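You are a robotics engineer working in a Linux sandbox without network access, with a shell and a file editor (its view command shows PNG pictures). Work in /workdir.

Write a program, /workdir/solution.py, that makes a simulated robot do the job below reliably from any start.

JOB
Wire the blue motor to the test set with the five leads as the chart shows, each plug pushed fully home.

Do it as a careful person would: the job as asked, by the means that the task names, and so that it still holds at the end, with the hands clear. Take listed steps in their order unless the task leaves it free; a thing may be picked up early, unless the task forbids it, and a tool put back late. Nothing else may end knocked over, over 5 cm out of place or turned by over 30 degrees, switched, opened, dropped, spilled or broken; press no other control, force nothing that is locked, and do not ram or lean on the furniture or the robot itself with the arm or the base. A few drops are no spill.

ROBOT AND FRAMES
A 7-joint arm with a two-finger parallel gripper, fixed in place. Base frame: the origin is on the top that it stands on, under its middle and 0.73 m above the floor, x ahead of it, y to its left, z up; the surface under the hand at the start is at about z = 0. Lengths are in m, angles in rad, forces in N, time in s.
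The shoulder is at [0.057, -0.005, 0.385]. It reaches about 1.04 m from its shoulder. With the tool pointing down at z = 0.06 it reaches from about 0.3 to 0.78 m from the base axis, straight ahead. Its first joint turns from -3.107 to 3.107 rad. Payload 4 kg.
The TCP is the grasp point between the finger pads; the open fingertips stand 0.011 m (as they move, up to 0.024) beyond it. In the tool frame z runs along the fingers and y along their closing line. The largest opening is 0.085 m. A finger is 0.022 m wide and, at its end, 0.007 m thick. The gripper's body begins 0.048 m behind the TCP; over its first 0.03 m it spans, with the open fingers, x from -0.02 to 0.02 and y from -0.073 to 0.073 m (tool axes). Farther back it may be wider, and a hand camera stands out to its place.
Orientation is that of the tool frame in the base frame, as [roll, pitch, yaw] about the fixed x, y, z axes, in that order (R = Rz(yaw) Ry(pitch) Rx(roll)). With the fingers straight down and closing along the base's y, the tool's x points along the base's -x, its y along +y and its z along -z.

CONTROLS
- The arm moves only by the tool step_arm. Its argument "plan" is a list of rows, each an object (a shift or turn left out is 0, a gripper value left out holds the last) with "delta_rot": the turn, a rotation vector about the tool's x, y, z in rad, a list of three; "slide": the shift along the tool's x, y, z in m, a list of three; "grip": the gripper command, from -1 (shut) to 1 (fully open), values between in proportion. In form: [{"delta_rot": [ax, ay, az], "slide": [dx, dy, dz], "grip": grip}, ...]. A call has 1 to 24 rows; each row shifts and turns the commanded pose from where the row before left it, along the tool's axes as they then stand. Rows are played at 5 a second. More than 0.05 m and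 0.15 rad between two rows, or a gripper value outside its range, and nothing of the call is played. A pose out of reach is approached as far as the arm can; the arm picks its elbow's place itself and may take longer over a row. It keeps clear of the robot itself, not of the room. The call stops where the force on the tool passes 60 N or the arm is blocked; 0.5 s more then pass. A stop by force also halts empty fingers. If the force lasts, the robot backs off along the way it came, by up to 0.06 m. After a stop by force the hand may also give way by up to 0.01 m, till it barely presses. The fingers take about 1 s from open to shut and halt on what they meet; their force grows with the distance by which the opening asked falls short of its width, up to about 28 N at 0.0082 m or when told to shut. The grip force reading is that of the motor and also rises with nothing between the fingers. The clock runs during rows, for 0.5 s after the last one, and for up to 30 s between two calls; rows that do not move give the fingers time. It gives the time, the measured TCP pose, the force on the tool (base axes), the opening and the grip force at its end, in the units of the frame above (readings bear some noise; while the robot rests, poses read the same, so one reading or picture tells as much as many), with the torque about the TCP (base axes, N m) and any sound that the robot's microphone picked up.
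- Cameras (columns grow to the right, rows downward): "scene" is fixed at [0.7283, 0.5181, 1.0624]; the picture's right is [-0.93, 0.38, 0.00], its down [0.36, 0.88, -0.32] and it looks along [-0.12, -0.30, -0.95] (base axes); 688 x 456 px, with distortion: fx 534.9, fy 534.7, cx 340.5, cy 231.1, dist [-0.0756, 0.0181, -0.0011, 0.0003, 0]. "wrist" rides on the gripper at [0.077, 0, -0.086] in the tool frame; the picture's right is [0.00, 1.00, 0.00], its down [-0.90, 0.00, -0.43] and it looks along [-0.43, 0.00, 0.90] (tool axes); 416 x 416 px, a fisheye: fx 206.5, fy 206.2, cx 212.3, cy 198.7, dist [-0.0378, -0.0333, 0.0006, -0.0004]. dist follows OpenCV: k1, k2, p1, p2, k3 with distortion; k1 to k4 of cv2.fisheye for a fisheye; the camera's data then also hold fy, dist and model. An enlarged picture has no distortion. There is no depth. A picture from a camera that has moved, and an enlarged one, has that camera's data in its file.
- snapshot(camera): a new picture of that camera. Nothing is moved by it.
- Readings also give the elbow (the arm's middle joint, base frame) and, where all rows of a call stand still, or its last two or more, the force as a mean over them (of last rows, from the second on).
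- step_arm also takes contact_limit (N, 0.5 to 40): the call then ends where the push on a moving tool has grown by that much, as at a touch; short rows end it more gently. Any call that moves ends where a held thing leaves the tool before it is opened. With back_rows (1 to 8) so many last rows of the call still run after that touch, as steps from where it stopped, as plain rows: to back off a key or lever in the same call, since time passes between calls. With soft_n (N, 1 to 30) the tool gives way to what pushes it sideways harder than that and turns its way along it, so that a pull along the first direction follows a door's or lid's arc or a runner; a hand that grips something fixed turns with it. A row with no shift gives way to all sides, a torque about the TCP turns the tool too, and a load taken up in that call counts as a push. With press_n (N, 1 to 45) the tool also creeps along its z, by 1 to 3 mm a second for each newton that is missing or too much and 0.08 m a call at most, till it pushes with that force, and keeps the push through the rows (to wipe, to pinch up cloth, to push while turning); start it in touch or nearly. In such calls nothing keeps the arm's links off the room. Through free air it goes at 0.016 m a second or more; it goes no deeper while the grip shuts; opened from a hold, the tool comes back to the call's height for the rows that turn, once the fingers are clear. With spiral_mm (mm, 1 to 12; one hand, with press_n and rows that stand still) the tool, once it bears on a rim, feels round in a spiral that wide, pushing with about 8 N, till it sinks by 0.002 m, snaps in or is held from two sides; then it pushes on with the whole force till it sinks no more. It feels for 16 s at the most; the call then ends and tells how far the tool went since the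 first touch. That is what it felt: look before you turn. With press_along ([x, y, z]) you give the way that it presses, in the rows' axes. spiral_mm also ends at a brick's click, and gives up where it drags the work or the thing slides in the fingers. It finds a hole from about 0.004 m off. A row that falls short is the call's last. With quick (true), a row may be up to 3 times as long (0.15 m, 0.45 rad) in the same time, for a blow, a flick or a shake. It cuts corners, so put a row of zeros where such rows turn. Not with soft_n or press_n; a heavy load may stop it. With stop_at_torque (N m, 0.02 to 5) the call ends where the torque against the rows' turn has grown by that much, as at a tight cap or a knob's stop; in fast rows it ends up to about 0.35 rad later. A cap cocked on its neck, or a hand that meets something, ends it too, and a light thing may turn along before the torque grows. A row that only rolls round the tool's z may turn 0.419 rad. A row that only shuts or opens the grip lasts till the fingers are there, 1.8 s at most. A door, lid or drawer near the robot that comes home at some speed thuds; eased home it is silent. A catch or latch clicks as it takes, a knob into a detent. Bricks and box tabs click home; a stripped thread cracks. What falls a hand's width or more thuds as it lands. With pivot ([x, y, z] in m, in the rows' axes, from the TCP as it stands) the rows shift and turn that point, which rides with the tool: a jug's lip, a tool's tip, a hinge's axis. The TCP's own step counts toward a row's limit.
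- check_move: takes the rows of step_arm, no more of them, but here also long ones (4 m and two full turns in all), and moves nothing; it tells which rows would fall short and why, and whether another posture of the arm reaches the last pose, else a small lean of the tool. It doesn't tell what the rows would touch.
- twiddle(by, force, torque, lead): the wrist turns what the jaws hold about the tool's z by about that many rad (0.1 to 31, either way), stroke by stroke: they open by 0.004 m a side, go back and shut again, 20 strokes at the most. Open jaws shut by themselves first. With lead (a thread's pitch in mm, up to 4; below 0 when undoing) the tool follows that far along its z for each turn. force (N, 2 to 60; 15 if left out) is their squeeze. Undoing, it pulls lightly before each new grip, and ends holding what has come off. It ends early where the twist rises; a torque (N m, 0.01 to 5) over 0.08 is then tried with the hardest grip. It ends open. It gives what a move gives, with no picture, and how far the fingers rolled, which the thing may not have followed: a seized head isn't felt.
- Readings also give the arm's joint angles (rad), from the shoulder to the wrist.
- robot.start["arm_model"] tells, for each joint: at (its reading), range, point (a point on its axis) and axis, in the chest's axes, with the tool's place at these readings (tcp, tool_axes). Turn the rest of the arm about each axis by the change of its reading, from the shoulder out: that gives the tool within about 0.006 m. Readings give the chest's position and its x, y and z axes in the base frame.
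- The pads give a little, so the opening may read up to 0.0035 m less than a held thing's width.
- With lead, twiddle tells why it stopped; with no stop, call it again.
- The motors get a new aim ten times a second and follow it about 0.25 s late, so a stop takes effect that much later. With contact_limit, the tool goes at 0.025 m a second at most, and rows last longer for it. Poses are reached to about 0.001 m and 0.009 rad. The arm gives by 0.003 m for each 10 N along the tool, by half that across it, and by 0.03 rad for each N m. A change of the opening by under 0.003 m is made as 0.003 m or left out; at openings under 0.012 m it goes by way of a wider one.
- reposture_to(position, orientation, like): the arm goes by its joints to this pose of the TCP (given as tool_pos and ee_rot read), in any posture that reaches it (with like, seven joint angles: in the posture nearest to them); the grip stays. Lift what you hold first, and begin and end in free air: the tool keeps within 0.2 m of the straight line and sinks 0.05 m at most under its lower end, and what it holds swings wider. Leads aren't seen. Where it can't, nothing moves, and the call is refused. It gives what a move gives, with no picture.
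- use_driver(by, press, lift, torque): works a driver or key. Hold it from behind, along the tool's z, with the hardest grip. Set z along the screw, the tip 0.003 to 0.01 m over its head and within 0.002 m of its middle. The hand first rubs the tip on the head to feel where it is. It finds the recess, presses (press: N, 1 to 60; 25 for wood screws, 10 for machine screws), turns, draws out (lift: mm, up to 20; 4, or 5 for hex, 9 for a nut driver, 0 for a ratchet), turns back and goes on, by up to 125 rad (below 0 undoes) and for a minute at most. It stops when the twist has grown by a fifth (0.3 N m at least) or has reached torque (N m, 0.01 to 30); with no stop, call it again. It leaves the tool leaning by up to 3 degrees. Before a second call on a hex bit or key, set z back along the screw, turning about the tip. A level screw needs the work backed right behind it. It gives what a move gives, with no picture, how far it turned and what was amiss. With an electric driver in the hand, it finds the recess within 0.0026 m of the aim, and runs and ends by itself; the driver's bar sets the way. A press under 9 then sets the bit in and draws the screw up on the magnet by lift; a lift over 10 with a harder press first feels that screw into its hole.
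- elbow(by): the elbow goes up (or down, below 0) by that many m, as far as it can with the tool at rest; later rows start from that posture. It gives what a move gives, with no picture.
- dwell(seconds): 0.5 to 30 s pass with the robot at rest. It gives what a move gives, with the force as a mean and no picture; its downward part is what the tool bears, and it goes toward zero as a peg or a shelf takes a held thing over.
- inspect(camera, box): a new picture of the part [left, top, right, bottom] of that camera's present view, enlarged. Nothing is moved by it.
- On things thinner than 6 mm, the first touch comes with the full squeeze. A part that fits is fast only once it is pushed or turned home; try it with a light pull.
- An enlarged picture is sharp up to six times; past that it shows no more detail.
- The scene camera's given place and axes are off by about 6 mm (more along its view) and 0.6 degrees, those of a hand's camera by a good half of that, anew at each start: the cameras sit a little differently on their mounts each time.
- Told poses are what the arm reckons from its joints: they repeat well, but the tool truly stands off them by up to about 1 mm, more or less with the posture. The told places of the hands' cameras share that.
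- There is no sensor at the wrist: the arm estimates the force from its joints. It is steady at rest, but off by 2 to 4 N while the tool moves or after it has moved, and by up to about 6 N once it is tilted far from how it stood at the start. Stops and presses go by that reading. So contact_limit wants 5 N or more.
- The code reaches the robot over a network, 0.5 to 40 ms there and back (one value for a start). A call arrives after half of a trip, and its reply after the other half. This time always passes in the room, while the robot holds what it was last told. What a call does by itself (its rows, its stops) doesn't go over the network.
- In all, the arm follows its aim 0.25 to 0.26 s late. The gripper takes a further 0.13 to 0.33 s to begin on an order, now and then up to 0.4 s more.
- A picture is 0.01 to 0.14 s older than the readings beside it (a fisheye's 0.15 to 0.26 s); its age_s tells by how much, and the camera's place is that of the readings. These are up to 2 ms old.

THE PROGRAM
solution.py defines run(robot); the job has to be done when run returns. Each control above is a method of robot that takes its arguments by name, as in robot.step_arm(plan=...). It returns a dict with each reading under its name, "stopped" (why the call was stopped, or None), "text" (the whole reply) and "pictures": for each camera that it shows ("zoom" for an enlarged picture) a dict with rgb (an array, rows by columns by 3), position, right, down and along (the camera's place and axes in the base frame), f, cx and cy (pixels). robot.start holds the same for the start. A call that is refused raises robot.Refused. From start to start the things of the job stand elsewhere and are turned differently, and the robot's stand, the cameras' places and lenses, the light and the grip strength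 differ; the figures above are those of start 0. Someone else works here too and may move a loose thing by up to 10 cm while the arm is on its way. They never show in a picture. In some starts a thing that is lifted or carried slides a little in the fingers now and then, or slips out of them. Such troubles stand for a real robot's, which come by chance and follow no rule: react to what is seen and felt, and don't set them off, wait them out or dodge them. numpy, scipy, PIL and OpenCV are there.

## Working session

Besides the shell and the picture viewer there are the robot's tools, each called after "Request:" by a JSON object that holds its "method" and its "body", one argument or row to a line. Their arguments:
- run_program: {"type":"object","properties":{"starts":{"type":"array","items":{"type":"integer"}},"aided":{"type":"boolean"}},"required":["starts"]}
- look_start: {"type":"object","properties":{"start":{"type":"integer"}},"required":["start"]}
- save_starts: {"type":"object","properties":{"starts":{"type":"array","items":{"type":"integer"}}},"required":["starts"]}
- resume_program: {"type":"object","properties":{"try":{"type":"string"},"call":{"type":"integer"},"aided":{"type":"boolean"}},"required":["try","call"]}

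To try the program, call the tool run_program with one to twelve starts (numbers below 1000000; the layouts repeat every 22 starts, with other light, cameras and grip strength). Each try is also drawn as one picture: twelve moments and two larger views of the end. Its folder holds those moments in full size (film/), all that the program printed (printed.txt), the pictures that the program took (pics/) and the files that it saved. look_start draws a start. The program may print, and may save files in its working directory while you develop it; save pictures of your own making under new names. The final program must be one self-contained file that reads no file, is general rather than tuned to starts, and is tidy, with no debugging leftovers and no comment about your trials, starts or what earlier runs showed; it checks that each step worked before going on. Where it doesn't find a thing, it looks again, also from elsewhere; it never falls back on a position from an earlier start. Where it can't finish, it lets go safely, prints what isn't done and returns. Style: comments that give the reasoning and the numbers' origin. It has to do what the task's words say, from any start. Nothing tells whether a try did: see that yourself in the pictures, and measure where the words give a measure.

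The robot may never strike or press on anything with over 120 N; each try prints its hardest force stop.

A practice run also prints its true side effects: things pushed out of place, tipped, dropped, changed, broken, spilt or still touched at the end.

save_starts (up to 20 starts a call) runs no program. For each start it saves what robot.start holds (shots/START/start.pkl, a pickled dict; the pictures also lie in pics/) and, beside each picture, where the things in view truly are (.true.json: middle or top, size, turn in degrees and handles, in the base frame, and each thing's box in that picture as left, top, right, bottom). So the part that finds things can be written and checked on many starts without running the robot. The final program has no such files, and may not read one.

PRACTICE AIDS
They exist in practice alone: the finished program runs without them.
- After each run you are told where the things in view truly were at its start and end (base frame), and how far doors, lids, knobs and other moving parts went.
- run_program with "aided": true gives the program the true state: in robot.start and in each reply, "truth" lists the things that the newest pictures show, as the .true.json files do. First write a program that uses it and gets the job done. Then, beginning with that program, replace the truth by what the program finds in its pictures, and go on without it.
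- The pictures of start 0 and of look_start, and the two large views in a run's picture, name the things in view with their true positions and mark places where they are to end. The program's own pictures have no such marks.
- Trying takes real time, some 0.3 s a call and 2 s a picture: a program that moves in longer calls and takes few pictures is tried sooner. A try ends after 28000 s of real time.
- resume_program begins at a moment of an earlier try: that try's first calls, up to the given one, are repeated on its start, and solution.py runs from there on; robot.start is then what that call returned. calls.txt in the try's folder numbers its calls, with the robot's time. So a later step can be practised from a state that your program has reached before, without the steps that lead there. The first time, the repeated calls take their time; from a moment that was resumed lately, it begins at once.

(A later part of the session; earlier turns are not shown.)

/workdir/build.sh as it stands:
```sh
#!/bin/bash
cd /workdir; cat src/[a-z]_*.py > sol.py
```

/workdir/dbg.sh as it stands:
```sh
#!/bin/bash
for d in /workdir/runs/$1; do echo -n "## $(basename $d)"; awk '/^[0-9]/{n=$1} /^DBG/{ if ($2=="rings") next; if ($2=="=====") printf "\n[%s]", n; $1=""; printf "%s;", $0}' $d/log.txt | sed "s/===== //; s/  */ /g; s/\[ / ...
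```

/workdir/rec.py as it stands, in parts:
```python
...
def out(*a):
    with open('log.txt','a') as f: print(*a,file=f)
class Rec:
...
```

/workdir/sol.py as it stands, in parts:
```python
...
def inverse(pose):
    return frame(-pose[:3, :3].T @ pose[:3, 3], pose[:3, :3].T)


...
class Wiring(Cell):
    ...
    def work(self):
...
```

```bash
cd /workdir && cat > exp.py <<'EOF'
from sol import *
from rec import *
np.set_printoptions(precision=4,suppress=True,linewidth=200)
class W(Wiring):
    def debug(s,tag,*a):
        a=list(a)
        if len(a)>1 and getattr(a[-1],'shape',0)==(4,4):
            if tag=='over': d=(inverse(a[-2])@a[-1])[:3,3]
            else: d=a[-1][:3,3]-a[-2][:3,3]
            a[-2:]=[np.round(d*1000,1)]
        if a and isinstance(a[0],dict): a[0]=[round(float(v),3) for v in a[0].values()]
        out('DBG',tag,*a)
def run(robot):
    rb=Rec(robot);c=W(rb);rb.job=c
    try: c.work()
    finally: out('DBG ===== END',len(c.motor.wired)+len(c.test_set.wired),'t',rb.last['time_s'],'real',round(time.time()-rb.t0))
EOF
./build.sh; cat solution.py; cat lay.py lib.py; python lay.py | head -40
```

```text
import sys
sys.path.insert(0,'/workdir')
from exp import run
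from lib import *
from dev import truth_plugs
import os
def truth(n):
    a=json.load(open(f'shots/{n}/pics/000_scene.true.json'));b=json.load(open(f'shots/{n}/pics/000_wrist.true.json'))
    a=a if isinstance(a,list) else a['things'];b=b if isinstance(b,list) else b['things']
    for t in b:
        if not any(t['name']==s['name'] and np.allclose(t['centre'],s['centre'],atol=.002) for s in a): a.append(t)
    return a
def layout(n,cls=None):
    st=pickle.load(open(f'shots/{n}/start.pkl','rb'));c=(cls or Wiring)(FakeRobot(st))
    f=f'v/lay{n}.pkl'
    if not os.path.exists(f):
        for dev in c.devices:
            ok=c.spot(dev,Picture(st['pictures']['wrist'],np.eye(4)),np.array([.45,.1,.1]),.35)
            if not ok:
                p=st['pictures']['scene'];K=np.array([[p['f'],0,p['cx']],[0,p['fy'],p['cy']],[0,0,1]])
                q=dict(p,rgb=cv2.undistort(p['rgb'],K,np.array(p['dist'])))
                sc,pose=match_panel(Picture(q,np.eye(4)),dev,np.array([.5,.1,.1]),.4,rad(np.arange(-70,40,3)))
                print(n,dev.name,'scene',round(sc,2),np.round(pose[:3,3],3),[np.round(t['centre'],3) for t in truth(n) if t['name'] in ('blue motor','motor test set')])
                dev.pose=pose
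        pickle.dump([d.pose for d in c.devices],open(f,'wb'))
    c.motor.pose,c.test_set.pose=pickle.load(open(f,'rb'))
    return c,truth(n)
if __name__=='__main__':
  for n in range(22):
    c,T=layout(n);g=lambda s:[t for t in T if s in t['name']]
    if c.motor.pose is None or c.test_set.pose is None: continue
    ya=np.mean([bearing(np.subtract(*sorted([L['corners'][0],L['corners'][2]],key=lambda c:-c[0]))) for L in g('test lead')])
    B=inverse(flat_frame(*c.test_set.pose[:2,3],0,ya));f=lambda p:np.round(apply(B,p)[:2]*100).astype(int).tolist()
    r=f'{n:2d} y{np.degrees(ya):4.0f} base{f([0,0,0])} mot{f(c.motor.pose[:3,3])}{np.degrees(bearing(c.motor.pose[:3,0])-ya):4.0f} set{np.degrees(bearing(c.test_set.pose[:3,0])-ya):4.0f} '
    for col in('black','blue','red','green','yellow'):
        r+=col[:3]+str(sorted(f(t['centre']) for t in g(col+' plug')))[1:-1].replace(' ','')+' '
    print(r.replace(', ',','))
from sol import *
import pickle,glob,json,time,sys
from mont import mont
np.set_printoptions(precision=4,suppress=True,linewidth=160)
class FakeRobot:
    class Refused(Exception): pass
    def __init__(s,start): s.start=start
    def check_move(s,**k): return {}
def load(f,cls=None):
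    d=pickle.load(open(f,'rb'));st=d['state']
    c=(cls or Wiring)(FakeRobot(pickle.load(open(f.rsplit('/',2)[0]+'/start.pkl','rb'))))
    c.arm.reading=d['last'];c.mount=st['mount'];c.motor.pose=st['motor'];c.test_set.pose=st['test_set'];c.motor.wired,c.test_set.wired=st['wired']
    if st['bench'] is not None: c.set_bench(st['bench'])
    return c,Picture(d['pic'],st['mount']),d
def recs(pat,who):
    for f in sorted(glob.glob(f'runs/{pat}/rec/*.pkl')):
        if who in pickle.load(open(f,'rb'))['who']: yield f
def draw(p,pts=(),label='',col=(255,0,255)):
    im=np.ascontiguousarray(p.rgb[...,::-1].astype(np.uint8))
    for x in (p.project(pts) if len(pts) else []): cv2.circle(im,(int(x[0]*8),int(x[1]*8)),8,col,-1,cv2.LINE_AA,3)
    cv2.putText(im,label,(4,14),0,0.5,(0,0,255),1);return im
def tag(f): return f.split('/')[1].replace('_start','/')+'/'+f[-8:-4]
 0 y   0 base[-67,-6] mot[-28,0] -17 set   7 bla[-34,16],[27,13] blu[-51,14],[10,16] red[-41,19],[21,22] gre[-49,23],[13,24] yel[-49,26],[13,25] 
 1 y -44 base[-60,-23] mot[-26,1]  20 set  -2 bla[-40,12],[22,10] blu[-52,16],[10,14] red[-36,18],[26,20] gre[-50,20],[12,21] yel[-42,24],[19,24] 
 2 y   2 base[-61,-14] mot[-27,1] -12 set  -9 bla[-39,15],[21,21] blu[-48,17],[13,17] red[-41,20],[20,15] gre[-49,22],[13,22] yel[-46,28],[16,28] 
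 3 y   0 base[-67,-22] mot[-28,-2]  -2 set  -9 bla[-35,13],[26,5] blu[-48,14],[13,13] red[-37,9],[24,16] gre[-52,21],[10,22] yel[-46,25],[16,25] 
 4 y  -1 base[-64,-17] mot[-26,-3]  17 set  -5 bla[-36,12],[24,20] blu[-46,17],[15,15] red[-37,18],[23,9] gre[-47,23],[15,23] yel[-47,26],[15,26] 
 5 y -47 base[-55,-22] mot[-31,-4]  10 set  -4 bla[-50,9],[11,14] blu[-36,15],[24,9] red[-43,20],[19,19] gre[-52,18],[9,26] yel[-38,27],[23,23] 
 6 y  -0 base[-63,-9] mot[-26,0]  -6 set  -7 bla[-31,11],[31,20] blu[-47,16],[14,14] red[-37,18],[24,15] gre[-51,21],[11,21] yel[-38,25],[24,22] 
 7 y   1 base[-55,-20] mot[-29,6]  -3 set   4 bla[-49,6],[12,12] blu[-54,15],[8,15] red[-40,20],[21,22] gre[-51,22],[11,24] yel[-34,26],[23,16] 
 8 y   2 base[-66,-2] mot[-28,4]   2 set  11 bla[-43,14],[19,11] blu[-47,11],[14,16] red[-44,24],[18,21] gre[-55,21],[7,25] yel[-36,30],[26,26] 
 9 y  -0 base[-65,-13] mot[-26,0]  15 set   2 bla[-43,11],[19,10] blu[-52,15],[10,15] red[-41,17],[21,16] gre[-52,20],[10,20] yel[-40,25],[22,26] 
10 y   3 base[-67,-12] mot[-28,6]   1 set   6 bla[-48,5],[13,11] blu[-41,21],[21,20] red[-33,24],[27,13] gre[-51,16],[11,22] yel[-46,30],[16,27] 
11 y   1 base[-67,-9] mot[-29,1] -16 set  -2 bla[-42,15],[20,16] blu[-51,16],[10,18] red[-48,11],[14,11] gre[-49,26],[13,24] yel[-49,29],[12,27] 
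12 y   3 base[-65,-13] mot[-27,4] -16 set   5 bla[-36,15],[25,16] blu[-48,13],[14,16] red[-39,22],[23,21] gre[-48,24],[14,25] yel[-44,30],[18,27] 
13 y  -1 base[-61,-12] mot[-29,4]   2 set  -0 bla[-36,13],[24,1] blu[-48,15],[12,15] red[-45,19],[17,20] gre[-47,10],[13,23] yel[-33,25],[29,24] 
14 y   0 base[-59,-12] mot[-26,1]  -1 set -14 bla[-39,13],[23,11] blu[-52,17],[10,15] red[-37,18],[25,20] gre[-49,20],[13,22] yel[-42,25],[20,26] 
15 y   1 base[-68,-10] mot[-29,3]   0 set   1 bla[-47,0],[14,11] blu[-54,18],[8,14] red[-38,21],[24,17] gre[-49,24],[12,22] yel[-48,28],[14,27] 
16 y  -0 base[-62,-10] mot[-29,3]  -9 set  17 bla[-46,14],[16,15] blu[-54,17],[8,17] red[-38,21],[23,17] gre[-49,23],[11,29] yel[-42,27],[20,24] 
17 y   5 base[-63,-10] mot[-29,3]   1 set   2 bla[-33,18],[29,21] blu[-54,17],[6,11] red[-34,13],[27,18] gre[-47,12],[14,14] yel[-45,31],[17,26] 
18 y   2 base[-65,-16] mot[-27,-1]  -9 set   4 bla[-38,10],[24,11] blu[-40,15],[22,18] red[-40,18],[21,14] gre[-51,19],[10,21] yel[-45,26],[17,25] 
19 y   3 base[-65,-19] mot[-26,1]  -8 set  -6 bla[-38,13],[23,12] blu[-54,7],[7,13] red[-36,19],[25,15] gre[-47,22],[14,25] yel[-39,27],[22,22] 
20 y  -0 base[-60,-23] mot[-27,-1]  -7 set   6 bla[-44,11],[18,12] blu[-53,12],[9,15] red[-38,18],[24,16] gre[-50,23],[12,23] yel[-39,25],[23,20] 
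21 y   3 base[-65,-12] mot[-26,-2] -16 set  -1 bla[-38,11],[23,7] blu[-47,5],[14,13] red[-39,19],[22,17] gre[-47,20],[15,18] yel[-47,26],[15,24] 
```

Request:
{"method": "run_program", "body": {
  "starts": [22,25,26,28,30,31,34,36],
  "aided": true
}}

```text
start 22: the program ran to its end; ended at 1256 s after 907 calls; force stops 0; side effects: none; picture: runs/017_start22/film.png
truly, at the start (base frame, m): red test lead middle [0.563, 0.268, 0.002]; red plug middle [0.873, 0.281, 0.006], turned 30.0 degrees; red plug middle [0.254, 0.255, 0.006], turned 52.0 degrees; black test lead middle [0.631, 0.202, 0.003]; black plug middle [0.939, 0.188, 0.006], turned 84.0 degrees; black plug middle [0.326, 0.225, 0.006], turned -75.0 degrees; yellow test lead middle [0.492, 0.32, 0.002]; yellow plug middle [0.801, 0.315, 0.006], turned 62.0 degrees; yellow plug middle [0.182, 0.325, 0.006], turned 51.0 degrees; blue test lead middle [0.461, 0.215, 0.002]; blue plug middle [0.765, 0.227, 0.006], turned 109.0 degrees; blue plug middle [0.155, 0.202, 0.006], turned 93.0 degrees; green test lead middle [0.488, 0.289, 0.002]; green plug middle [0.796, 0.298, 0.006], turned 91.0 degrees; green plug middle [0.179, 0.295, 0.006], turned 80.0 degrees; blue motor middle [0.384, 0.061, 0.069], turned 164.0 degrees
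truly, at the end (base frame, m): red test lead middle [0.547, 0.147, 0.121]; red plug middle [0.74, 0.116, 0.081], turned 128.0 degrees; red plug middle [0.416, 0.034, 0.149], turned -61.0 degrees; black test lead middle [0.519, 0.149, 0.065]; black plug middle [0.783, 0.19, 0.006], turned 98.0 degrees; black plug middle [0.371, 0.085, 0.149], turned -105.0 degrees; yellow test lead middle [0.527, 0.166, 0.096]; yellow plug middle [0.661, 0.104, 0.081], turned 99.0 degrees; yellow plug middle [0.408, 0.074, 0.149], turned -105.0 degrees; blue test lead middle [0.483, 0.02, 0.097]; blue plug middle [0.621, 0.098, 0.081], turned 99.0 degrees; blue plug middle [0.379, 0.045, 0.149], turned -62.0 degrees; green test lead middle [0.454, 0.156, 0.104]; green plug middle [0.582, 0.092, 0.081], turned 53.0 degrees; green plug middle [0.343, 0.056, 0.149], turned -61.0 degrees; motor test set middle [0.667, 0.066, 0.035], turned -172.0 degrees

start 25: the program ran to its end; ended at 1542 s after 1103 calls; force stops 0; side effects: none; picture: runs/017_start25/film.png
truly, at the start (base frame, m): red test lead middle [0.602, 0.346, 0.003]; red plug middle [0.908, 0.381, 0.006], turned -87.0 degrees; red plug middle [0.295, 0.307, 0.006], turned 91.0 degrees; black test lead middle [0.621, 0.315, 0.002]; black plug middle [0.927, 0.278, 0.006], turned -113.0 degrees; black plug middle [0.316, 0.349, 0.006], turned 106.0 degrees; yellow test lead middle [0.521, 0.476, 0.002]; yellow plug middle [0.83, 0.476, 0.006], turned 63.0 degrees; yellow plug middle [0.211, 0.474, 0.006], turned 58.0 degrees; blue test lead middle [0.493, 0.365, 0.003]; blue plug middle [0.8, 0.354, 0.008], turned 88.0 degrees; blue plug middle [0.183, 0.359, 0.006], turned -88.0 degrees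; green test lead middle [0.453, 0.438, 0.002]; green plug middle [0.763, 0.446, 0.006], turned 78.0 degrees; green plug middle [0.144, 0.429, 0.006], turned 80.0 degrees; wiring chart middle [0.817, -0.038, 0.133], turned 175.0 degrees
truly, at the end (base frame, m): red test lead middle [0.543, 0.281, 0.125]; red plug middle [0.748, 0.24, 0.081], turned 113.0 degrees; red plug middle [0.43, 0.178, 0.149], turned -60.0 degrees; black test lead middle [0.493, 0.337, 0.063]; black plug middle [0.717, 0.324, 0.006], turned 65.0 degrees; black plug middle [0.374, 0.216, 0.149], turned -92.0 degrees; yellow test lead middle [0.488, 0.266, 0.124]; yellow plug middle [0.669, 0.253, 0.081], turned 37.0 degrees; yellow plug middle [0.412, 0.215, 0.149], turned 178.0 degrees; blue test lead middle [0.521, 0.298, 0.115]; blue plug middle [0.63, 0.259, 0.081], turned -9.0 degrees; blue plug middle [0.392, 0.179, 0.149], turned -49.0 degrees; green test lead middle [0.477, 0.29, 0.099]; green plug middle [0.59, 0.266, 0.081], turned 37.0 degrees; green plug middle [0.354, 0.181, 0.149], turned -47.0 degrees; motor test set middle [0.663, 0.215, 0.035], turned 171.0 degrees

start 26: the program ran to its end; ended at 1875 s after 1290 calls; force stops 0; side effects: none; picture: runs/017_start26/film.png
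truly, at the start (base frame, m): red test lead middle [0.573, 0.286, 0.003]; red plug middle [0.88, 0.258, 0.006], turned 64.0 degrees; red plug middle [0.275, 0.353, 0.006], turned 73.0 degrees; black test lead middle [0.586, 0.328, 0.002]; black plug middle [0.885, 0.363, 0.006], turned 78.0 degrees; black plug middle [0.286, 0.292, 0.006], turned -33.0 degrees; yellow test lead middle [0.487, 0.433, 0.002]; yellow plug middle [0.796, 0.429, 0.006], turned 62.0 degrees; yellow plug middle [0.177, 0.437, 0.006], turned 57.0 degrees; blue test lead middle [0.494, 0.321, 0.005]; blue plug middle [0.797, 0.315, 0.006], turned -100.0 degrees; blue plug middle [0.19, 0.339, 0.006], turned 77.0 degrees; green test lead middle [0.49, 0.402, 0.002]; green plug middle [0.8, 0.4, 0.006], turned 76.0 degrees; green plug middle [0.181, 0.402, 0.006], turned 78.0 degrees; blue motor middle [0.381, 0.143, 0.069], turned -163.0 degrees
truly, at the end (base frame, m): red test lead middle [0.45, 0.274, 0.01]; red plug middle [0.738, 0.28, 0.006], turned -83.0 degrees; red plug middle [0.235, 0.363, 0.007], turned 117.0 degrees; black test lead middle [0.511, 0.215, 0.098]; black plug middle [0.695, 0.204, 0.081], turned 81.0 degrees; black plug middle [0.399, 0.087, 0.149], turned -27.0 degrees; yellow test lead middle [0.481, 0.22, 0.104]; yellow plug middle [0.656, 0.209, 0.081], turned 85.0 degrees; yellow plug middle [0.414, 0.122, 0.149], turned 5.0 degrees; blue test lead middle [0.467, 0.217, 0.083]; blue plug middle [0.698, 0.338, 0.006], turned 94.0 degrees; blue plug middle [0.442, 0.093, 0.149], turned 13.0 degrees; green test lead middle [0.437, 0.182, 0.097]; green plug middle [0.576, 0.218, 0.081], turned 84.0 degrees; green plug middle [0.425, 0.056, 0.149], turned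 12.0 degrees; motor test set middle [0.651, 0.171, 0.035], turned 174.0 degrees

start 28: the program ran to its end; ended at 1280 s after 904 calls; force stops 0; side effects: none; picture: runs/017_start28/film.png
truly, at the start (base frame, m): red test lead middle [0.563, 0.249, 0.008]; red plug middle [0.871, 0.229, 0.006], turned 90.0 degrees; red plug middle [0.255, 0.264, 0.006], turned -87.0 degrees; black test lead middle [0.627, 0.254, 0.005]; black plug middle [0.935, 0.282, 0.006], turned 90.0 degrees; black plug middle [0.322, 0.199, 0.007], turned -81.0 degrees; yellow test lead middle [0.557, 0.323, 0.002]; yellow plug middle [0.866, 0.308, 0.006], turned 61.0 degrees; yellow plug middle [0.248, 0.337, 0.006], turned 47.0 degrees; blue test lead middle [0.465, 0.235, 0.002]; blue plug middle [0.772, 0.222, 0.006], turned 104.0 degrees; blue plug middle [0.158, 0.247, 0.006], turned 88.0 degrees; green test lead middle [0.433, 0.294, 0.002]; green plug middle [0.742, 0.295, 0.006], turned 78.0 degrees; green plug middle [0.123, 0.292, 0.006], turned 79.0 degrees; blue motor middle [0.365, 0.095, 0.069], turned 174.0 degrees
truly, at the end (base frame, m): red test lead middle [0.531, 0.163, 0.12]; red plug middle [0.723, 0.1, 0.081], turned 128.0 degrees; red plug middle [0.401, 0.074, 0.149], turned -140.0 degrees; black test lead middle [0.525, 0.166, 0.101]; black plug middle [0.683, 0.105, 0.081], turned -50.0 degrees; black plug middle [0.348, 0.116, 0.149], turned 54.0 degrees; yellow test lead middle [0.54, 0.176, 0.093]; yellow plug middle [0.643, 0.11, 0.081], turned 83.0 degrees; yellow plug middle [0.386, 0.112, 0.149], turned -82.0 degrees; blue test lead middle [0.469, 0.173, 0.094]; blue plug middle [0.604, 0.115, 0.082], turned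 129.0 degrees; blue plug middle [0.363, 0.078, 0.149], turned -81.0 degrees; green test lead middle [0.388, 0.163, 0.062]; green plug middle [0.564, 0.12, 0.081], turned 128.0 degrees; green plug middle [0.224, 0.037, 0.007], turned -133.0 degrees; motor test set middle [0.638, 0.072, 0.035], turned 173.0 degrees

start 30: the program ran to its end; ended at 1304 s after 1029 calls; force stops 0; side effects: none; picture: runs/017_start30/film.png
truly, at the start (base frame, m): red test lead middle [0.519, 0.247, 0.003]; red plug middle [0.828, 0.26, 0.006], turned 86.0 degrees; red plug middle [0.212, 0.265, 0.007], turned 164.0 degrees; black test lead middle [0.538, 0.164, 0.003]; black plug middle [0.847, 0.159, 0.006], turned 82.0 degrees; black plug middle [0.229, 0.167, 0.006], turned 9.0 degrees; yellow test lead middle [0.603, 0.323, 0.002]; yellow plug middle [0.912, 0.314, 0.006], turned 61.0 degrees; yellow plug middle [0.293, 0.331, 0.006], turned 56.0 degrees; blue test lead middle [0.494, 0.182, 0.002]; blue plug middle [0.796, 0.214, 0.006], turned 94.0 degrees; blue plug middle [0.192, 0.136, 0.006], turned -80.0 degrees; green test lead middle [0.413, 0.256, 0.003]; green plug middle [0.717, 0.293, 0.006], turned 96.0 degrees; green plug middle [0.108, 0.235, 0.006], turned 94.0 degrees; wiring chart middle [0.605, -0.193, 0.133], turned -173.0 degrees
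truly, at the end (base frame, m): red test lead middle [0.531, 0.136, 0.057]; red plug middle [0.726, 0.1, 0.081], turned -46.0 degrees; red plug middle [0.282, 0.244, 0.006], turned -108.0 degrees; black test lead middle [0.534, 0.019, 0.112]; black plug middle [0.687, 0.09, 0.081], turned 108.0 degrees; black plug middle [0.358, 0.092, 0.149], turned -88.0 degrees; yellow test lead middle [0.512, 0.044, 0.117]; yellow plug middle [0.648, 0.081, 0.081], turned 104.0 degrees; yellow plug middle [0.396, 0.095, 0.149], turned -86.0 degrees; blue test lead middle [0.456, 0.114, 0.094]; blue plug middle [0.609, 0.072, 0.081], turned -63.0 degrees; blue plug middle [0.38, 0.058, 0.149], turned 169.0 degrees; green test lead middle [0.447, 0.114, 0.079]; green plug middle [0.57, 0.062, 0.081], turned -150.0 degrees; green plug middle [0.342, 0.055, 0.149], turned -55.0 degrees; motor test set middle [0.657, 0.044, 0.035], turned -167.0 degrees

start 31: the program ran to its end; ended at 1213 s after 936 calls; force stops 0; side effects: none; picture: runs/017_start31/film.png
truly, at the start (base frame, m): red test lead middle [0.548, 0.294, 0.002]; red plug middle [0.858, 0.288, 0.006], turned 48.0 degrees; red plug middle [0.239, 0.299, 0.006], turned 36.0 degrees; black test lead middle [0.523, 0.232, 0.002]; black plug middle [0.833, 0.229, 0.006], turned 60.0 degrees; black plug middle [0.214, 0.235, 0.006], turned 70.0 degrees; yellow test lead middle [0.554, 0.379, 0.002]; yellow plug middle [0.863, 0.383, 0.006], turned 63.0 degrees; yellow plug middle [0.244, 0.374, 0.006], turned 59.0 degrees; blue test lead middle [0.435, 0.279, 0.002]; blue plug middle [0.744, 0.275, 0.006], turned 57.0 degrees; blue plug middle [0.125, 0.281, 0.006], turned 75.0 degrees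; green test lead middle [0.439, 0.328, 0.002]; green plug middle [0.749, 0.325, 0.006], turned 76.0 degrees; green plug middle [0.13, 0.329, 0.006], turned 78.0 degrees; blue motor middle [0.38, 0.135, 0.069], turned -165.0 degrees
truly, at the end (base frame, m): red test lead middle [0.565, 0.235, 0.125]; red plug middle [0.736, 0.178, 0.081], turned 94.0 degrees; red plug middle [0.421, 0.128, 0.149], turned -76.0 degrees; black test lead middle [0.493, 0.237, 0.069]; black plug middle [0.755, 0.234, 0.006], turned 86.0 degrees; black plug middle [0.357, 0.149, 0.149], turned -75.0 degrees; yellow test lead middle [0.515, 0.238, 0.09]; yellow plug middle [0.656, 0.173, 0.081], turned 93.0 degrees; yellow plug middle [0.394, 0.158, 0.149], turned -75.0 degrees; blue test lead middle [0.49, 0.232, 0.12]; blue plug middle [0.617, 0.171, 0.081], turned 94.0 degrees; blue plug middle [0.384, 0.119, 0.149], turned -76.0 degrees; green test lead middle [0.466, 0.213, 0.111]; green plug middle [0.577, 0.168, 0.081], turned 49.0 degrees; green plug middle [0.348, 0.109, 0.149], turned -62.0 degrees; motor test set middle [0.659, 0.135, 0.035], turned -177.0 degrees

start 34: the program ran to its end; ended at 3115 s after 2178 calls; force stops 1, the hardest at 71 N; side effects: none; picture: runs/017_start34/film.png
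truly, at the start (base frame, m): red test lead middle [0.547, 0.364, 0.002]; red plug middle [0.856, 0.377, 0.006], turned 64.0 degrees; red plug middle [0.237, 0.359, 0.006], turned 57.0 degrees; black test lead middle [0.581, 0.316, 0.003]; black plug middle [0.884, 0.331, 0.006], turned -87.0 degrees; black plug middle [0.278, 0.295, 0.006], turned -71.0 degrees; yellow test lead middle [0.495, 0.436, 0.002]; yellow plug middle [0.804, 0.435, 0.006], turned 63.0 degrees; yellow plug middle [0.185, 0.436, 0.006], turned 55.0 degrees; blue test lead middle [0.459, 0.297, 0.003]; blue plug middle [0.768, 0.322, 0.006], turned -78.0 degrees; blue plug middle [0.15, 0.271, 0.006], turned 87.0 degrees; green test lead middle [0.46, 0.384, 0.002]; green plug middle [0.767, 0.417, 0.006], turned 77.0 degrees; green plug middle [0.15, 0.379, 0.006], turned 65.0 degrees; wiring chart middle [0.597, -0.056, 0.133], turned -172.0 degrees
truly, at the end (base frame, m): red test lead middle [0.495, 0.28, 0.077]; red plug middle [0.717, 0.222, 0.081], turned 144.0 degrees; red plug middle [0.288, 0.3, 0.009], turned -179.0 degrees; black test lead middle [0.458, 0.159, 0.136]; black plug middle [0.677, 0.216, 0.081], turned 145.0 degrees; black plug middle [0.34, 0.081, 0.15], turned 54.0 degrees; yellow test lead middle [0.44, 0.348, 0.005]; yellow plug middle [0.386, 0.293, 0.007], turned 69.0 degrees; yellow plug middle [0.363, 0.223, 0.006], turned -121.0 degrees; blue test lead middle [0.443, 0.231, 0.045]; blue plug middle [0.698, 0.299, 0.008], turned -152.0 degrees; blue plug middle [0.174, 0.297, 0.006], turned -101.0 degrees; green test lead middle [0.427, 0.284, 0.041]; green plug middle [0.558, 0.199, 0.081], turned 101.0 degrees; green plug middle [0.169, 0.334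, 0.006], turned 105.0 degrees; motor test set middle [0.643, 0.173, 0.035], turned -172.0 degrees

start 36: the program ran to its end; ended at 1115 s after 842 calls; force stops 0; side effects: none; picture: runs/017_start36/film.png
truly, at the start (base frame, m): red test lead middle [0.528, 0.313, 0.002]; red plug middle [0.838, 0.322, 0.006], turned 52.0 degrees; red plug middle [0.219, 0.307, 0.006], turned 22.0 degrees; black test lead middle [0.508, 0.241, 0.002]; black plug middle [0.817, 0.233, 0.006], turned 60.0 degrees; black plug middle [0.199, 0.249, 0.006], turned 69.0 degrees; yellow test lead middle [0.482, 0.379, 0.002]; yellow plug middle [0.792, 0.387, 0.006], turned 64.0 degrees; yellow plug middle [0.173, 0.369, 0.006], turned 59.0 degrees; blue test lead middle [0.375, 0.285, 0.002]; blue plug middle [0.685, 0.274, 0.006], turned 56.0 degrees; blue plug middle [0.066, 0.294, 0.006], turned 76.0 degrees; green test lead middle [0.411, 0.336, 0.002]; green plug middle [0.721, 0.345, 0.006], turned 78.0 degrees; green plug middle [0.102, 0.325, 0.006], turned 80.0 degrees; blue motor middle [0.316, 0.148, 0.069], turned 176.0 degrees
truly, at the end (base frame, m): red test lead middle [0.508, 0.22, 0.121]; red plug middle [0.678, 0.149, 0.081], turned 78.0 degrees; red plug middle [0.353, 0.128, 0.149], turned -80.0 degrees; black test lead middle [0.458, 0.233, 0.117]; black plug middle [0.638, 0.158, 0.081], turned 77.0 degrees; black plug middle [0.299, 0.168, 0.149], turned -60.0 degrees; yellow test lead middle [0.467, 0.248, 0.103]; yellow plug middle [0.599, 0.167, 0.081], turned 78.0 degrees; yellow plug middle [0.337, 0.165, 0.149], turned -79.0 degrees; blue test lead middle [0.42, 0.101, 0.099]; blue plug middle [0.56, 0.175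, 0.081], turned 78.0 degrees; blue plug middle [0.315, 0.131, 0.149], turned -79.0 degrees; green test lead middle [0.394, 0.119, 0.102]; green plug middle [0.521, 0.184, 0.081], turned 78.0 degrees; green plug middle [0.277, 0.133, 0.149], turned -63.0 degrees; motor test set middle [0.591, 0.13, 0.035], turned 168.0 degrees
```

```bash
cd /workdir && ./dbg.sh '017_start2*'
```

```text
## 017_start22
[68] black motor; nogrip [(0,0,40,31)]; rough [.015,.018,.0,.0,.0,.004] [[-.35,-.14],[-.35,-.14],[-.31,-.13]];
[92] black motor; over [1. .2 .2]; push True .7;
[138] black set; nogrip [(1,0,14,-29)]; !! there is no way to get at the black plug;
[159] black set; nogrip [(1,0,14,-29)]; !! there is no way to get at the black plug;
[175] black set; nogrip [(1,0,14,-29)]; !! there is no way to get at the black plug;
[191] black set; nogrip [(1,0,14,-29)]; !! there is no way to get at the black plug;
[207] black set; nogrip [(1,0,14,-29)]; !! there is no way to get at the black plug;
[223] black set; nogrip [(1,0,14,-29)]; !! there is no way to get at the black plug;
[239] black set; nogrip [(1,0,14,-29)]; !! there is no way to get at the black plug;
[255] yellow motor; over [-.6 .3 .9]; push True -.1;
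[301] yellow set; nogrip [(0,0,-2,54)]; rough [.0,.013,.349,.0,.0,.0] [[.11,-.05],[.01,-.12],[-.04,-.05]];
[339] yellow set; over [-.5 .4 1.3]; push True .2;
[385] green motor; over [-.2 .2 .2]; push True .3;
[431] green set; nogrip [(0,0,26,43)]; rough [.0,.013,.0,.0,.0,.0] [[.07,-.08],[-.01,-.11],[-.03,-.12]];
[471] green set; over [-.8 -0. 1.2]; push True .2;
[508] blue motor; over [-.2 .3 -.1]; push True .1;
[557] blue set; over [-1.1 -.1 -1.2]; push True .1;
[603] red motor; over [.3 .1 -.8]; push True -.1;
[646] red set; over [1. .3 -1.5]; push False 7.2; touch 9.7; touch 6.2; touch 6.6; touch 5.9; !! the plug didnt go home;
[737] red set; over [1.5 -.3 -.1]; push False 6.2; touch 6.0; touch 5.5; touch 5.5; touch 5.8; !! the plug didnt go home;
[818] red set; over [-.4 .1 -.5]; push True -.2;
[907] END 9 t 1255.9 real 1857;

## 017_start25
[73] black motor; over [-.1 .6 0. ]; push True .5;
[112] black set; nogrip [(1,0,9,-11)]; !! there is no way to get at the black plug;
[133] black set; nogrip [(1,0,8,-11)]; !! there is no way to get at the black plug;
[148] black set; nogrip [(1,0,9,-11)]; !! there is no way to get at the black plug;
[163] black set; nogrip [(1,0,9,-11)]; !! there is no way to get at the black plug;
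[178] black set; nogrip [(1,0,9,-11)]; !! there is no way to get at the black plug;
[193] black set; nogrip [(1,0,8,-11)]; !! there is no way to get at the black plug;
[208] black set; nogrip [(1,0,9,-11)]; !! there is no way to get at the black plug;
[223] yellow motor; over [6.5 .1 .3]; spiral .0018; !! the pin didnt find the hole;
[281] yellow motor; over [.7 .5 0. ]; push True -4.5; touch .6; touch 1.9; touch -.3;
[344] yellow set; over [-2.2 .7 .3]; push True -.2;
[398] green motor; over [-.5 .4 -.1]; push True .6;
[449] green set; over [-.2 .5 -.4]; push True .0;
[495] blue motor; over [-.1 .8 .2]; push True -.9;
[541] blue set; nogrip [(0,0,4,18)]; rough [.0,.013,.349,.0,.0,.0] [[.15,-.16],[.03,-.15],[-.04,-.12]];
[578] blue set; over [-.4 .4 -.7]; push True .0;
[622] red motor; nogrip [(1,0,1000,-10)]; rough [.015,.018,.611,.0,1.0,.0] [[-.38,-.21],[-.38,-.21],[-.37,-.17]];
[654] red motor; over [-.8 .7 .4]; push True -.0;
[701] red set; !! the arm stopped: stopped in row 6: the held thing left the tool;
[734] red set; over [1.1 .5 .1]; push False 6.0; touch 4.3; touch 6.3; touch 7.9; touch 6.8; !! the plug didnt go home;
[809] red set; over [.2 .3 -.1]; push False 4.8; touch 4.6; touch 7.1; touch 5.2; touch 4.3; !! the plug didnt go home;
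[886] red set; over [.5 .6 .6]; push True -2.0; touch -.7; !! the arm fell short;
[937] red set; !! no loose red plug is to be seen;
[976] red set; !! no loose red plug is to be seen;
[1014] red set; !! no loose red plug is to be seen;
[1103] END 8 t 1542.3 real 2282;

## 017_start26
[67] black motor; over [1.3 .3 0. ]; push True -5.6; touch -.9; touch -.7;
[124] black set; over [.5 .1 -1.1]; push True -4.4; touch -.4; touch 1.1;
[187] yellow motor; over [.8 .1 .2]; push True -5.3; touch -.8; touch -.9;
[245] yellow set; nogrip [(0,0,11,69)]; rough [.0,.013,.349,.0,.0,.0] [[.11,-.04],[.03,-.09],[-.01,-.1]];
[277] yellow set; over [-.3 -.4 -.5]; push True -.6;
[317] green motor; over [-.1 -.1 .5]; push True -5.5; touch -.6; touch -.1;
[379] green set; over [2. -.2 -2. ]; push True -3.3; touch .5; touch -.9;
[440] blue motor; over [.9 .1 .4]; push True -5.6; touch -.8; touch 3.2; touch 5.1; touch 5.0; !! the plug didnt go home;
[522] blue motor; nogrip [(1,0,20,-25)]; !! there is no way to get at the blue plug;
[544] blue motor; nogrip [(1,0,19,-25)]; !! there is no way to get at the blue plug;
[565] blue motor; nogrip [(1,0,18,-25)]; !! there is no way to get at the blue plug;
[586] blue motor; nogrip [(1,0,19,-25)]; !! there is no way to get at the blue plug;
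[607] blue motor; nogrip [(1,0,19,-25)]; !! there is no way to get at the blue plug;
[628] blue motor; nogrip [(1,0,19,-25)]; !! there is no way to get at the blue plug;
[649] blue set; nogrip [(1,0,1000,-25)]; rough [.008,.018,.349,-.209,.0,.0] [[.06,-.17],[.06,-.17],[.07,-.13]];
[683] blue set; nogrip [(1,0,1000,-7)]; rough [.015,.018,.349,.0,.0,.0] [[.08,-.13],[.08,-.13],[.03,-.12]];
[711] blue set; nogrip [(1,0,1000,0)]; rough [.015,.018,.349,.0,.0,.0] [[.05,-.11],[.05,-.11],[.05,-.12]];
[738] blue set; nogrip [(1,0,1000,1)]; rough [.015,.018,.349,.0,.0,.0] [[.07,-.12],[.07,-.12],[.04,-.12]];
[764] blue set; nogrip [(1,0,1000,0)]; rough [.015,.018,.349,.0,.0,.0] [[.06,-.12],[.06,-.12],[.04,-.12]];
[792] blue set; nogrip [(1,0,1000,0)]; rough [.015,.018,.349,.0,.0,.0] [[.05,-.12],[.05,-.12],[.05,-.13]];
[820] blue set; nogrip [(1,0,1000,0)]; rough [.015,.018,.349,.0,.0,.0] [[.07,-.12],[.07,-.12],[.03,-.12]];
[848] red motor; !! the sockets of the motor are not where they were;
[896] red motor; !! the sockets of the motor are not where they were;
[934] red motor; !! the sockets of the motor are not where they were;
[972] red motor; !! the sockets of the motor are not where they were;
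[1011] red motor; !! the sockets of the motor are not where they were;
[1050] red motor; !! the sockets of the motor are not where they were;
[1089] red motor; !! the sockets of the motor are not where they were;
[1125] red set; nogrip [(1,0,12,-25)]; !! there is no way to get at the red plug;
[1143] red set; nogrip [(1,0,12,-25)]; !! there is no way to get at the red plug;
[1159] red set; nogrip [(1,0,13,-25)]; !! there is no way to get at the red plug;
[1175] red set; nogrip [(1,0,12,-25)]; !! there is no way to get at the red plug;
[1191] red set; nogrip [(1,0,12,-25)]; !! there is no way to get at the red plug;
[1207] red set; nogrip [(1,0,13,-25)]; !! there is no way to get at the red plug;
[1223] red set; nogrip [(1,0,12,-25)]; !! there is no way to get at the red plug;
[1290] END 6 t 1874.8 real 2667;

## 017_start28
[68] black motor; nogrip [(1,0,55,-13)]; rough [.0,.013,.611,.0,.0,.0] [[-.33,-.17],[-.23,-.15],[-.24,-.1]];
[108] black motor; over [-.4 -.2 .3]; push True -.4;
[153] black set; nogrip [(0,0,3,27)]; rough [.015,.018,.611,.0,.0,.0] [[.12,-.11],[.12,-.11],[.07,-.1]];
[178] black set; over [-.2 -.5 .3]; push True -.5;
[220] yellow motor; over [-.4 -.1 .9]; push True -6.6; touch -.6; touch -.7;
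[281] yellow set; nogrip [(0,0,-1,94)]; rough [.0,.013,.0,.0,.0,.0] [[.14,-.04],[.04,-.07],[-.02,-.11]];
[316] yellow set; over [-.4 -0. -.2]; push True -.2;
[356] green motor; over [.2 .1 1.3]; push True -1.4; touch -.6; touch -4.7; !! the plug didnt go home;
[420] green motor; nogrip [(1,0,1000,-42)]; !! there is no way to get at the green plug;
[437] green motor; nogrip [(1,0,1000,-42)]; !! there is no way to get at the green plug;
[456] green motor; nogrip [(1,0,1000,-42)]; !! there is no way to get at the green plug;
[471] green motor; nogrip [(1,0,1000,-42)]; !! there is no way to get at the green plug;
[486] green motor; nogrip [(1,0,1000,-42)]; !! there is no way to get at the green plug;
[501] green motor; nogrip [(1,0,1000,-42)]; !! there is no way to get at the green plug;
[516] green set; over [.8 -.2 .1]; push True -2.5; touch -.4; touch 1.4;
[570] blue motor; over [-0. .1 .4]; push True -1.0;
[617] blue set; nogrip [(0,0,124,6)]; rough [.015,.018,.0,.0,.0,.004] [[.09,-.15],[.09,-.15],[.05,-.13]];
[649] blue set; !! the arm stopped: its elbow is at the wall;
[684] blue set; nogrip [(0,0,56,54)]; rough [.015,.018,.0,.0,.0,.004] [[.06,-.14],[.06,-.14],[.07,-.16]];
[709] blue set; over [.3 -.1 -.1]; push True .3;
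[751] red motor; over [-.3 0. .4]; push True -1.4; touch -.7; touch -.4;
[808] red set; over [-.8 .1 .2]; push True -1.0;
[904] END 9 t 1279.5 real 1915;
```

```bash
cd /workdir && ./dbg.sh '017_start3*' | cut -c1-330
```

```text
## 017_start30
[67] black motor; nogrip [(1,0,15,-26)]; rough [.008,.018,.349,.0,.0,.0] [[-.44,-.2],[-.44,-.2],[-.43,-.15]];
[91] black motor; over [-.4 .4 .1]; push True -.2;
[133] black set; nogrip [(1,0,23,-25)]; !! there is no way to get at the black plug;
[154] black set; nogrip [(1,0,22,-25)]; rough [.0,.013,.611,.0,.0,.0] [[.12,-.2],[-.04,-.2],[-.15,-.14]];
[188] black set; !! the fingers landed on something;
[215] black set; nogrip [(0,0,34,60)]; rough [.015,.018,.0,.0,.0,.004] [[.02,-.13],[.02,-.13],[.04,-.14]];
[242] black set; over [-1.1 .7 -1.2]; spiral -.0001; push True -.2;
[284] yellow motor; over [-.3 .3 1.8]; push True -.9;
[328] yellow set; nogrip [(0,0,7,105)]; rough [.0,.013,.611,.0,.0,.0] [[.12,-.04],[-.01,-.08],[-.06,-.12]];
[363] yellow set; !! the fingers landed on something;
[387] yellow set; nogrip [(0,0,33,47)]; rough [.023,.018,.0,.0,.0,.004] [[.08,-.15],[.08,-.15],[.04,-.13]];
[414] yellow set; over [-.4 .2 -.1]; push True .0;
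[453] green motor; over [.5 .2 0. ]; push True .1;
[499] green set; nogrip [(0,0,52,55)]; rough [.015,.018,.0,.0,.0,.004] [[.06,-.13],[.06,-.13],[.06,-.17]];
[534] green set; over [2.2 -.2 1.4]; push True -.2;
[578] blue motor; nogrip [(1,0,1000,-5)]; rough [.015,.018,.349,.0,.0,.0] [[-.49,-.22],[-.49,-.22],[-.46,-.16]];
[606] blue motor; over [.3 .7 .6]; push True -.3;
[647] blue set; over [-.5 -.2 4.2]; push True -.9;
[706] red motor; nogrip [(1,0,1000,-5)]; rough [.015,.018,.0,.0,.0,.0] [[-.37,-.09],[-.37,-.09],[-.35,-.11]];
[738] red motor; nogrip [(1,0,1000,-5)]; rough [.015,.018,.0,.0,.0,.0] [[-.37,-.09],[-.37,-.09],[-.36,-.11]];
[767] red motor; nogrip [(1,0,1000,-5)]; rough [.015,.018,.0,.0,.0,.0] [[-.38,-.1],[-.38,-.1],[-.36,-.12]];
[793] red motor; nogrip [(1,0,1000,-2)]; rough [.015,.018,.0,.0,.0,.0] [[-.39,-.11],[-.39,-.11],[-.37,-.09]];
[822] red motor; nogrip [(1,0,1000,-2)]; rough [.015,.018,.0,.0,.0,.0] [[-.38,-.08],[-.38,-.08],[-.36,-.1]];
[851] red motor; nogrip [(1,0,1000,-2)]; rough [.015,.018,.0,.0,.0,.0] [[-.38,-.09],[-.38,-.09],[-.36,-.11]];
[879] red motor; nogrip [(1,0,1000,1)]; rough [.015,.018,.0,.0,.0,.0] [[-.38,-.1],[-.38,-.1],[-.37,-.12]];
[906] red set; nogrip [(1,0,1000,-1)]; rough [.015,.018,.349,.0,.0,.0] [[.15,-.12],[.15,-.12],[.11,-.12]];
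[935] red set; over [.1 .8 -0. ]; push True -1.0;
[1029] END 9 t 1303.9 real 1871;

## 017_start31
[71] black motor; nogrip [(1,0,17,-10)]; rough [.015,.018,.349,.0,.0,.0] [[-.46,-.18],[-.46,-.18],[-.46,-.18]];
[95] black motor; over [-.1 0. .2]; push True .1;
[136] black set; nogrip [(1,0,10,-27)]; !! there is no way to get at the black plug;
[165] black set; nogrip [(1,0,10,-27)]; !! there is no way to get at the black plug;
[210] black set; nogrip [(1,0,11,-27)]; !! there is no way to get at the black plug;
[253] black set; nogrip [(1,0,10,-27)]; !! there is no way to get at the black plug;
[288] black set; nogrip [(1,0,10,-27)]; !! there is no way to get at the black plug;
[323] black set; nogrip [(1,0,10,-27)]; !! there is no way to get at the black plug;
[350] black set; nogrip [(1,0,10,-27)]; !! there is no way to get at the black plug;
[386] yellow motor; over [-.1 .2 .5]; push True -.1;
[429] yellow set; over [-2.1 -.5 -.8]; push True -.2;
[472] green motor; over [-.3 -.1 .1]; push True -.3;
[522] green set; over [-.8 -.3 1.3]; push True .0;
[566] blue motor; over [-.1 -0. 0. ]; push True -.4;
[614] blue set; nogrip [(0,0,81,-1)]; rough [.0,.013,.0,.0,.0,.0] [[.09,-.14],[-.03,-.14],[-.08,-.12]];
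[649] blue set; !! the fingers landed on something;
[673] blue set; nogrip [(0,0,1000,32)]; rough [.008,.018,.611,.0,.0,.0] [[.04,-.11],[.04,-.11],[.05,-.12]];
[706] blue set; !! the fingers landed on something;
[732] blue set; nogrip [(0,0,112,15)]; rough [.0,.013,.349,.0,.0,.0] [[.06,-.12],[-.04,-.13],[-.03,-.1]];
[763] blue set; over [-.4 -.3 .1]; push True -.1;
[798] red motor; over [.1 -0. -0. ]; push True -.4;
[843] red set; over [-.3 -.5 .2]; push True -.4;
[936] END 9 t 1212.5 real 1430;

## 017_start34
[74] black motor; nogrip [(0,0,41,-20)]; rough [.0,.013,.611,.0,.0,.0] [[-.37,-.17],[-.27,-.16],[-.26,-.11]];
[113] black motor; over [0. .2 -.1]; push True -5.6; touch -.8; touch -3.5; !! the plug didnt go home;
[177] black motor; nogrip [(0,0,-4,-4)]; !! there is no way to get at the black plug;
[216] black motor; nogrip [(0,0,-4,-4)]; !! there is no way to get at the black plug;
[257] black motor; nogrip [(0,0,-4,-4)]; !! there is no way to get at the black plug;
[298] black motor; nogrip [(0,0,-3,-3)]; !! there is no way to get at the black plug;
[339] black motor; nogrip [(0,0,-4,-4)]; !! there is no way to get at the black plug;
[380] black set; nogrip [(0,0,-4,-3)]; rough [.008,.018,.838,-.209,.0,.0] [[.12,-.13],[.12,-.13],[.06,-.13]]; !! the black plug is not where it was;
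[404] black set; nogrip [(0,0,-5,-3)]; rough [.023,.018,.349,-.209,.0,.0] [[.12,-.13],[.12,-.13],[.02,-.13]]; !! the fingers landed on something;
[435] black set; nogrip [(0,0,-4,-3)]; rough [.008,.018,.838,-.209,.0,.0] [[.12,-.13],[.12,-.13],[.05,-.13]];
[465] black set; over [1. -.1 -1.5]; push True -1.1;
[510] yellow motor; over [.5 0. -.6]; spiral -.0009; push False -.9; touch -5.7; !! the plug didnt go home;
[567] yellow motor; over [1.3 .2 -2.2]; spiral -.0015; !! the pin didnt find the hole;
[634] yellow motor; over [-1.1 -.3 -.9]; spiral -.0; push False -1.7; touch -5.0; !! the plug didnt go home;
[702] yellow motor; nogrip [(0,0,1000,2)]; rough [.0,.013,.0,.0,1.0,.0] [[-.2,-.23],[-.16,-.19],[-.26,-.14]];
[746] yellow motor; over [-.6 0. 1. ]; spiral -.0003; push False -1.6; touch -4.9; !! the plug didnt go home;
[799] yellow motor; !! no loose yellow plug is to be seen;
[848] yellow motor; !! no loose yellow plug is to be seen;
[896] yellow set; !! no loose yellow plug is to be seen;
[938] yellow set; !! no loose yellow plug is to be seen;
[977] yellow set; !! no loose yellow plug is to be seen;
[1017] yellow set; !! no loose yellow plug is to be seen;
[1058] yellow set; !! no loose yellow plug is to be seen;
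[1097] yellow set; !! no loose yellow plug is to be seen;
[1137] yellow set; !! no loose yellow plug is to be seen;
[1176] green motor; over [1.7 .2 -.1]; spiral -.001; !! the pin didnt find the hole;
[1229] green motor; over [1.5 .2 -.3]; !! the arm fell short;
[1270] green motor; over [-1.1 -0. 1.6]; !! the arm fell short;
[1314] green motor; over [.1 .4 .7]; !! the arm fell short;
[1361] green motor; over [-.6 -0. 1.4]; spiral .0004; push False 13.1; touch -5.3; !! the plug didnt go home;
[1426] green motor; nogrip [(1,0,27,-9)]; !! there is no way to get at the green plug;
[1445] green motor; nogrip [(1,0,27,-9)]; rough [.0,.013,.0,.0,1.0,.0] [[-.43,-.31],[-.43,-.25],[-.4,-.15]];
[1479] green set; over [-.5 -.2 -0. ]; push True -.4;
[1519] blue motor; nogrip [(1,0,48,-29)]; rough [.015,.018,.0,.0,.0,.0] [[-.47,-.21],[-.47,-.21],[-.47,-.17]];
[1550] blue motor; nogrip [(1,0,24,-23)]; rough [.015,.018,.0,.0,.0,.0] [[-.47,-.17],[-.47,-.17],[-.47,-.17]];
[1577] blue motor; nogrip [(1,0,24,-23)]; rough [.015,.018,.0,.0,.0,.0] [[-.47,-.17],[-.47,-.17],[-.47,-.17]];
[1602] blue motor; nogrip [(1,0,22,-23)]; rough [.015,.018,.0,.0,.0,.0] [[-.47,-.16],[-.47,-.16],[-.48,-.16]];
[1629] blue motor; nogrip [(1,0,21,-20)]; rough [.015,.018,.0,.0,.0,.0] [[-.47,-.16],[-.47,-.16],[-.49,-.16]];
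[1653] blue motor; nogrip [(1,0,22,-18)]; rough [.015,.018,.0,.0,.0,.0] [[-.48,-.16],[-.48,-.16],[-.47,-.17]];
[1681] blue motor; nogrip [(1,0,14,-18)]; rough [.015,.018,.0,.0,.0,.0] [[-.47,-.15],[-.47,-.15],[-.49,-.16]];
[1708] blue set; nogrip [(1,0,1000,-26)]; !! there is no way to get at the blue plug;
[1727] blue set; nogrip [(1,0,1000,-26)]; !! there is no way to get at the blue plug;
[1743] blue set; nogrip [(1,0,1000,-26)]; !! there is no way to get at the blue plug;
[1759] blue set; nogrip [(1,0,1000,-26)]; !! there is no way to get at the blue plug;
[1775] blue set; nogrip [(1,0,1000,-26)]; !! there is no way to get at the blue plug;
[1791] blue set; nogrip [(1,0,1000,-26)]; !! there is no way to get at the blue plug;
[1807] blue set; nogrip [(1,0,1000,-26)]; !! there is no way to get at the blue plug;
[1823] red motor; !! the arm stopped: stopped in row 5: the held thing left the tool;
[1856] red motor; !! the sockets of the motor are not where they were;
[1896] red motor; !! the sockets of the motor are not where they were;
[1933] red motor; !! the sockets of the motor are not where they were;
[1970] red motor; !! the sockets of the motor are not where they were;
[2006] red motor; !! the sockets of the motor are not where they were;
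[2043] red motor; !! the sockets of the motor are not where they were;
[2081] red set; over [-.4 0. .3]; push True .0;
[2178] END 3 t 3114.9 real 3252;

## 017_start36
[75] black motor; nogrip [(1,0,13,-30)]; rough [.008,.018,.0,.0,.0,.0] [[-.4,-.17],[-.4,-.17],[-.34,-.08]];
[101] black motor; over [3.3 -0. .2]; push True -1.0;
[141] black set; nogrip [(1,0,0,-14)]; rough [.015,.018,.0,.0,.0,.0] [[.14,-.16],[.14,-.16],[.13,-.12]];
[177] black set; over [-.6 -.2 .6]; push True -5.4; touch -.5; touch -.8;
[238] yellow motor; over [-0. -.1 .5]; push True -.7;
[282] yellow set; nogrip [(0,0,-5,86)]; rough [.008,.018,.349,.0,.0,.004] [[.14,-.04],[.14,-.04],[.16,-.13]];
[320] yellow set; over [-1.6 0. .6]; push True -.5;
[364] green motor; over [1.8 .3 .3]; push True -.0;
[409] green set; nogrip [(0,0,24,43)]; rough [.015,.018,.0,.0,.0,.004] [[.08,-.08],[.08,-.08],[.08,-.05]];
[442] green set; over [1.6 .1 -.7]; push False 7.6; touch 6.0; touch 6.3; touch 6.3; touch 5.4; !! the plug didnt go home;
[522] green set; over [1. .2 .3]; push True -1.6; touch -.5; touch 1.1;
[576] blue motor; nogrip [(1,0,1000,-2)]; rough [.015,.018,.0,.209,.0,.0] [[-.54,-.12],[-.54,-.12],[-.52,-.1]];
[608] blue motor; over [.2 .1 .1]; push True -.5;
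[651] blue set; over [.1 -.5 1.1]; push True -.4;
[697] red motor; over [-.4 -0. -.2]; push True -1.2;
[742] red set; over [-.9 -.3 -.4]; push True -1.2;
[842] END 10 t 1115.2 real 1602;
```

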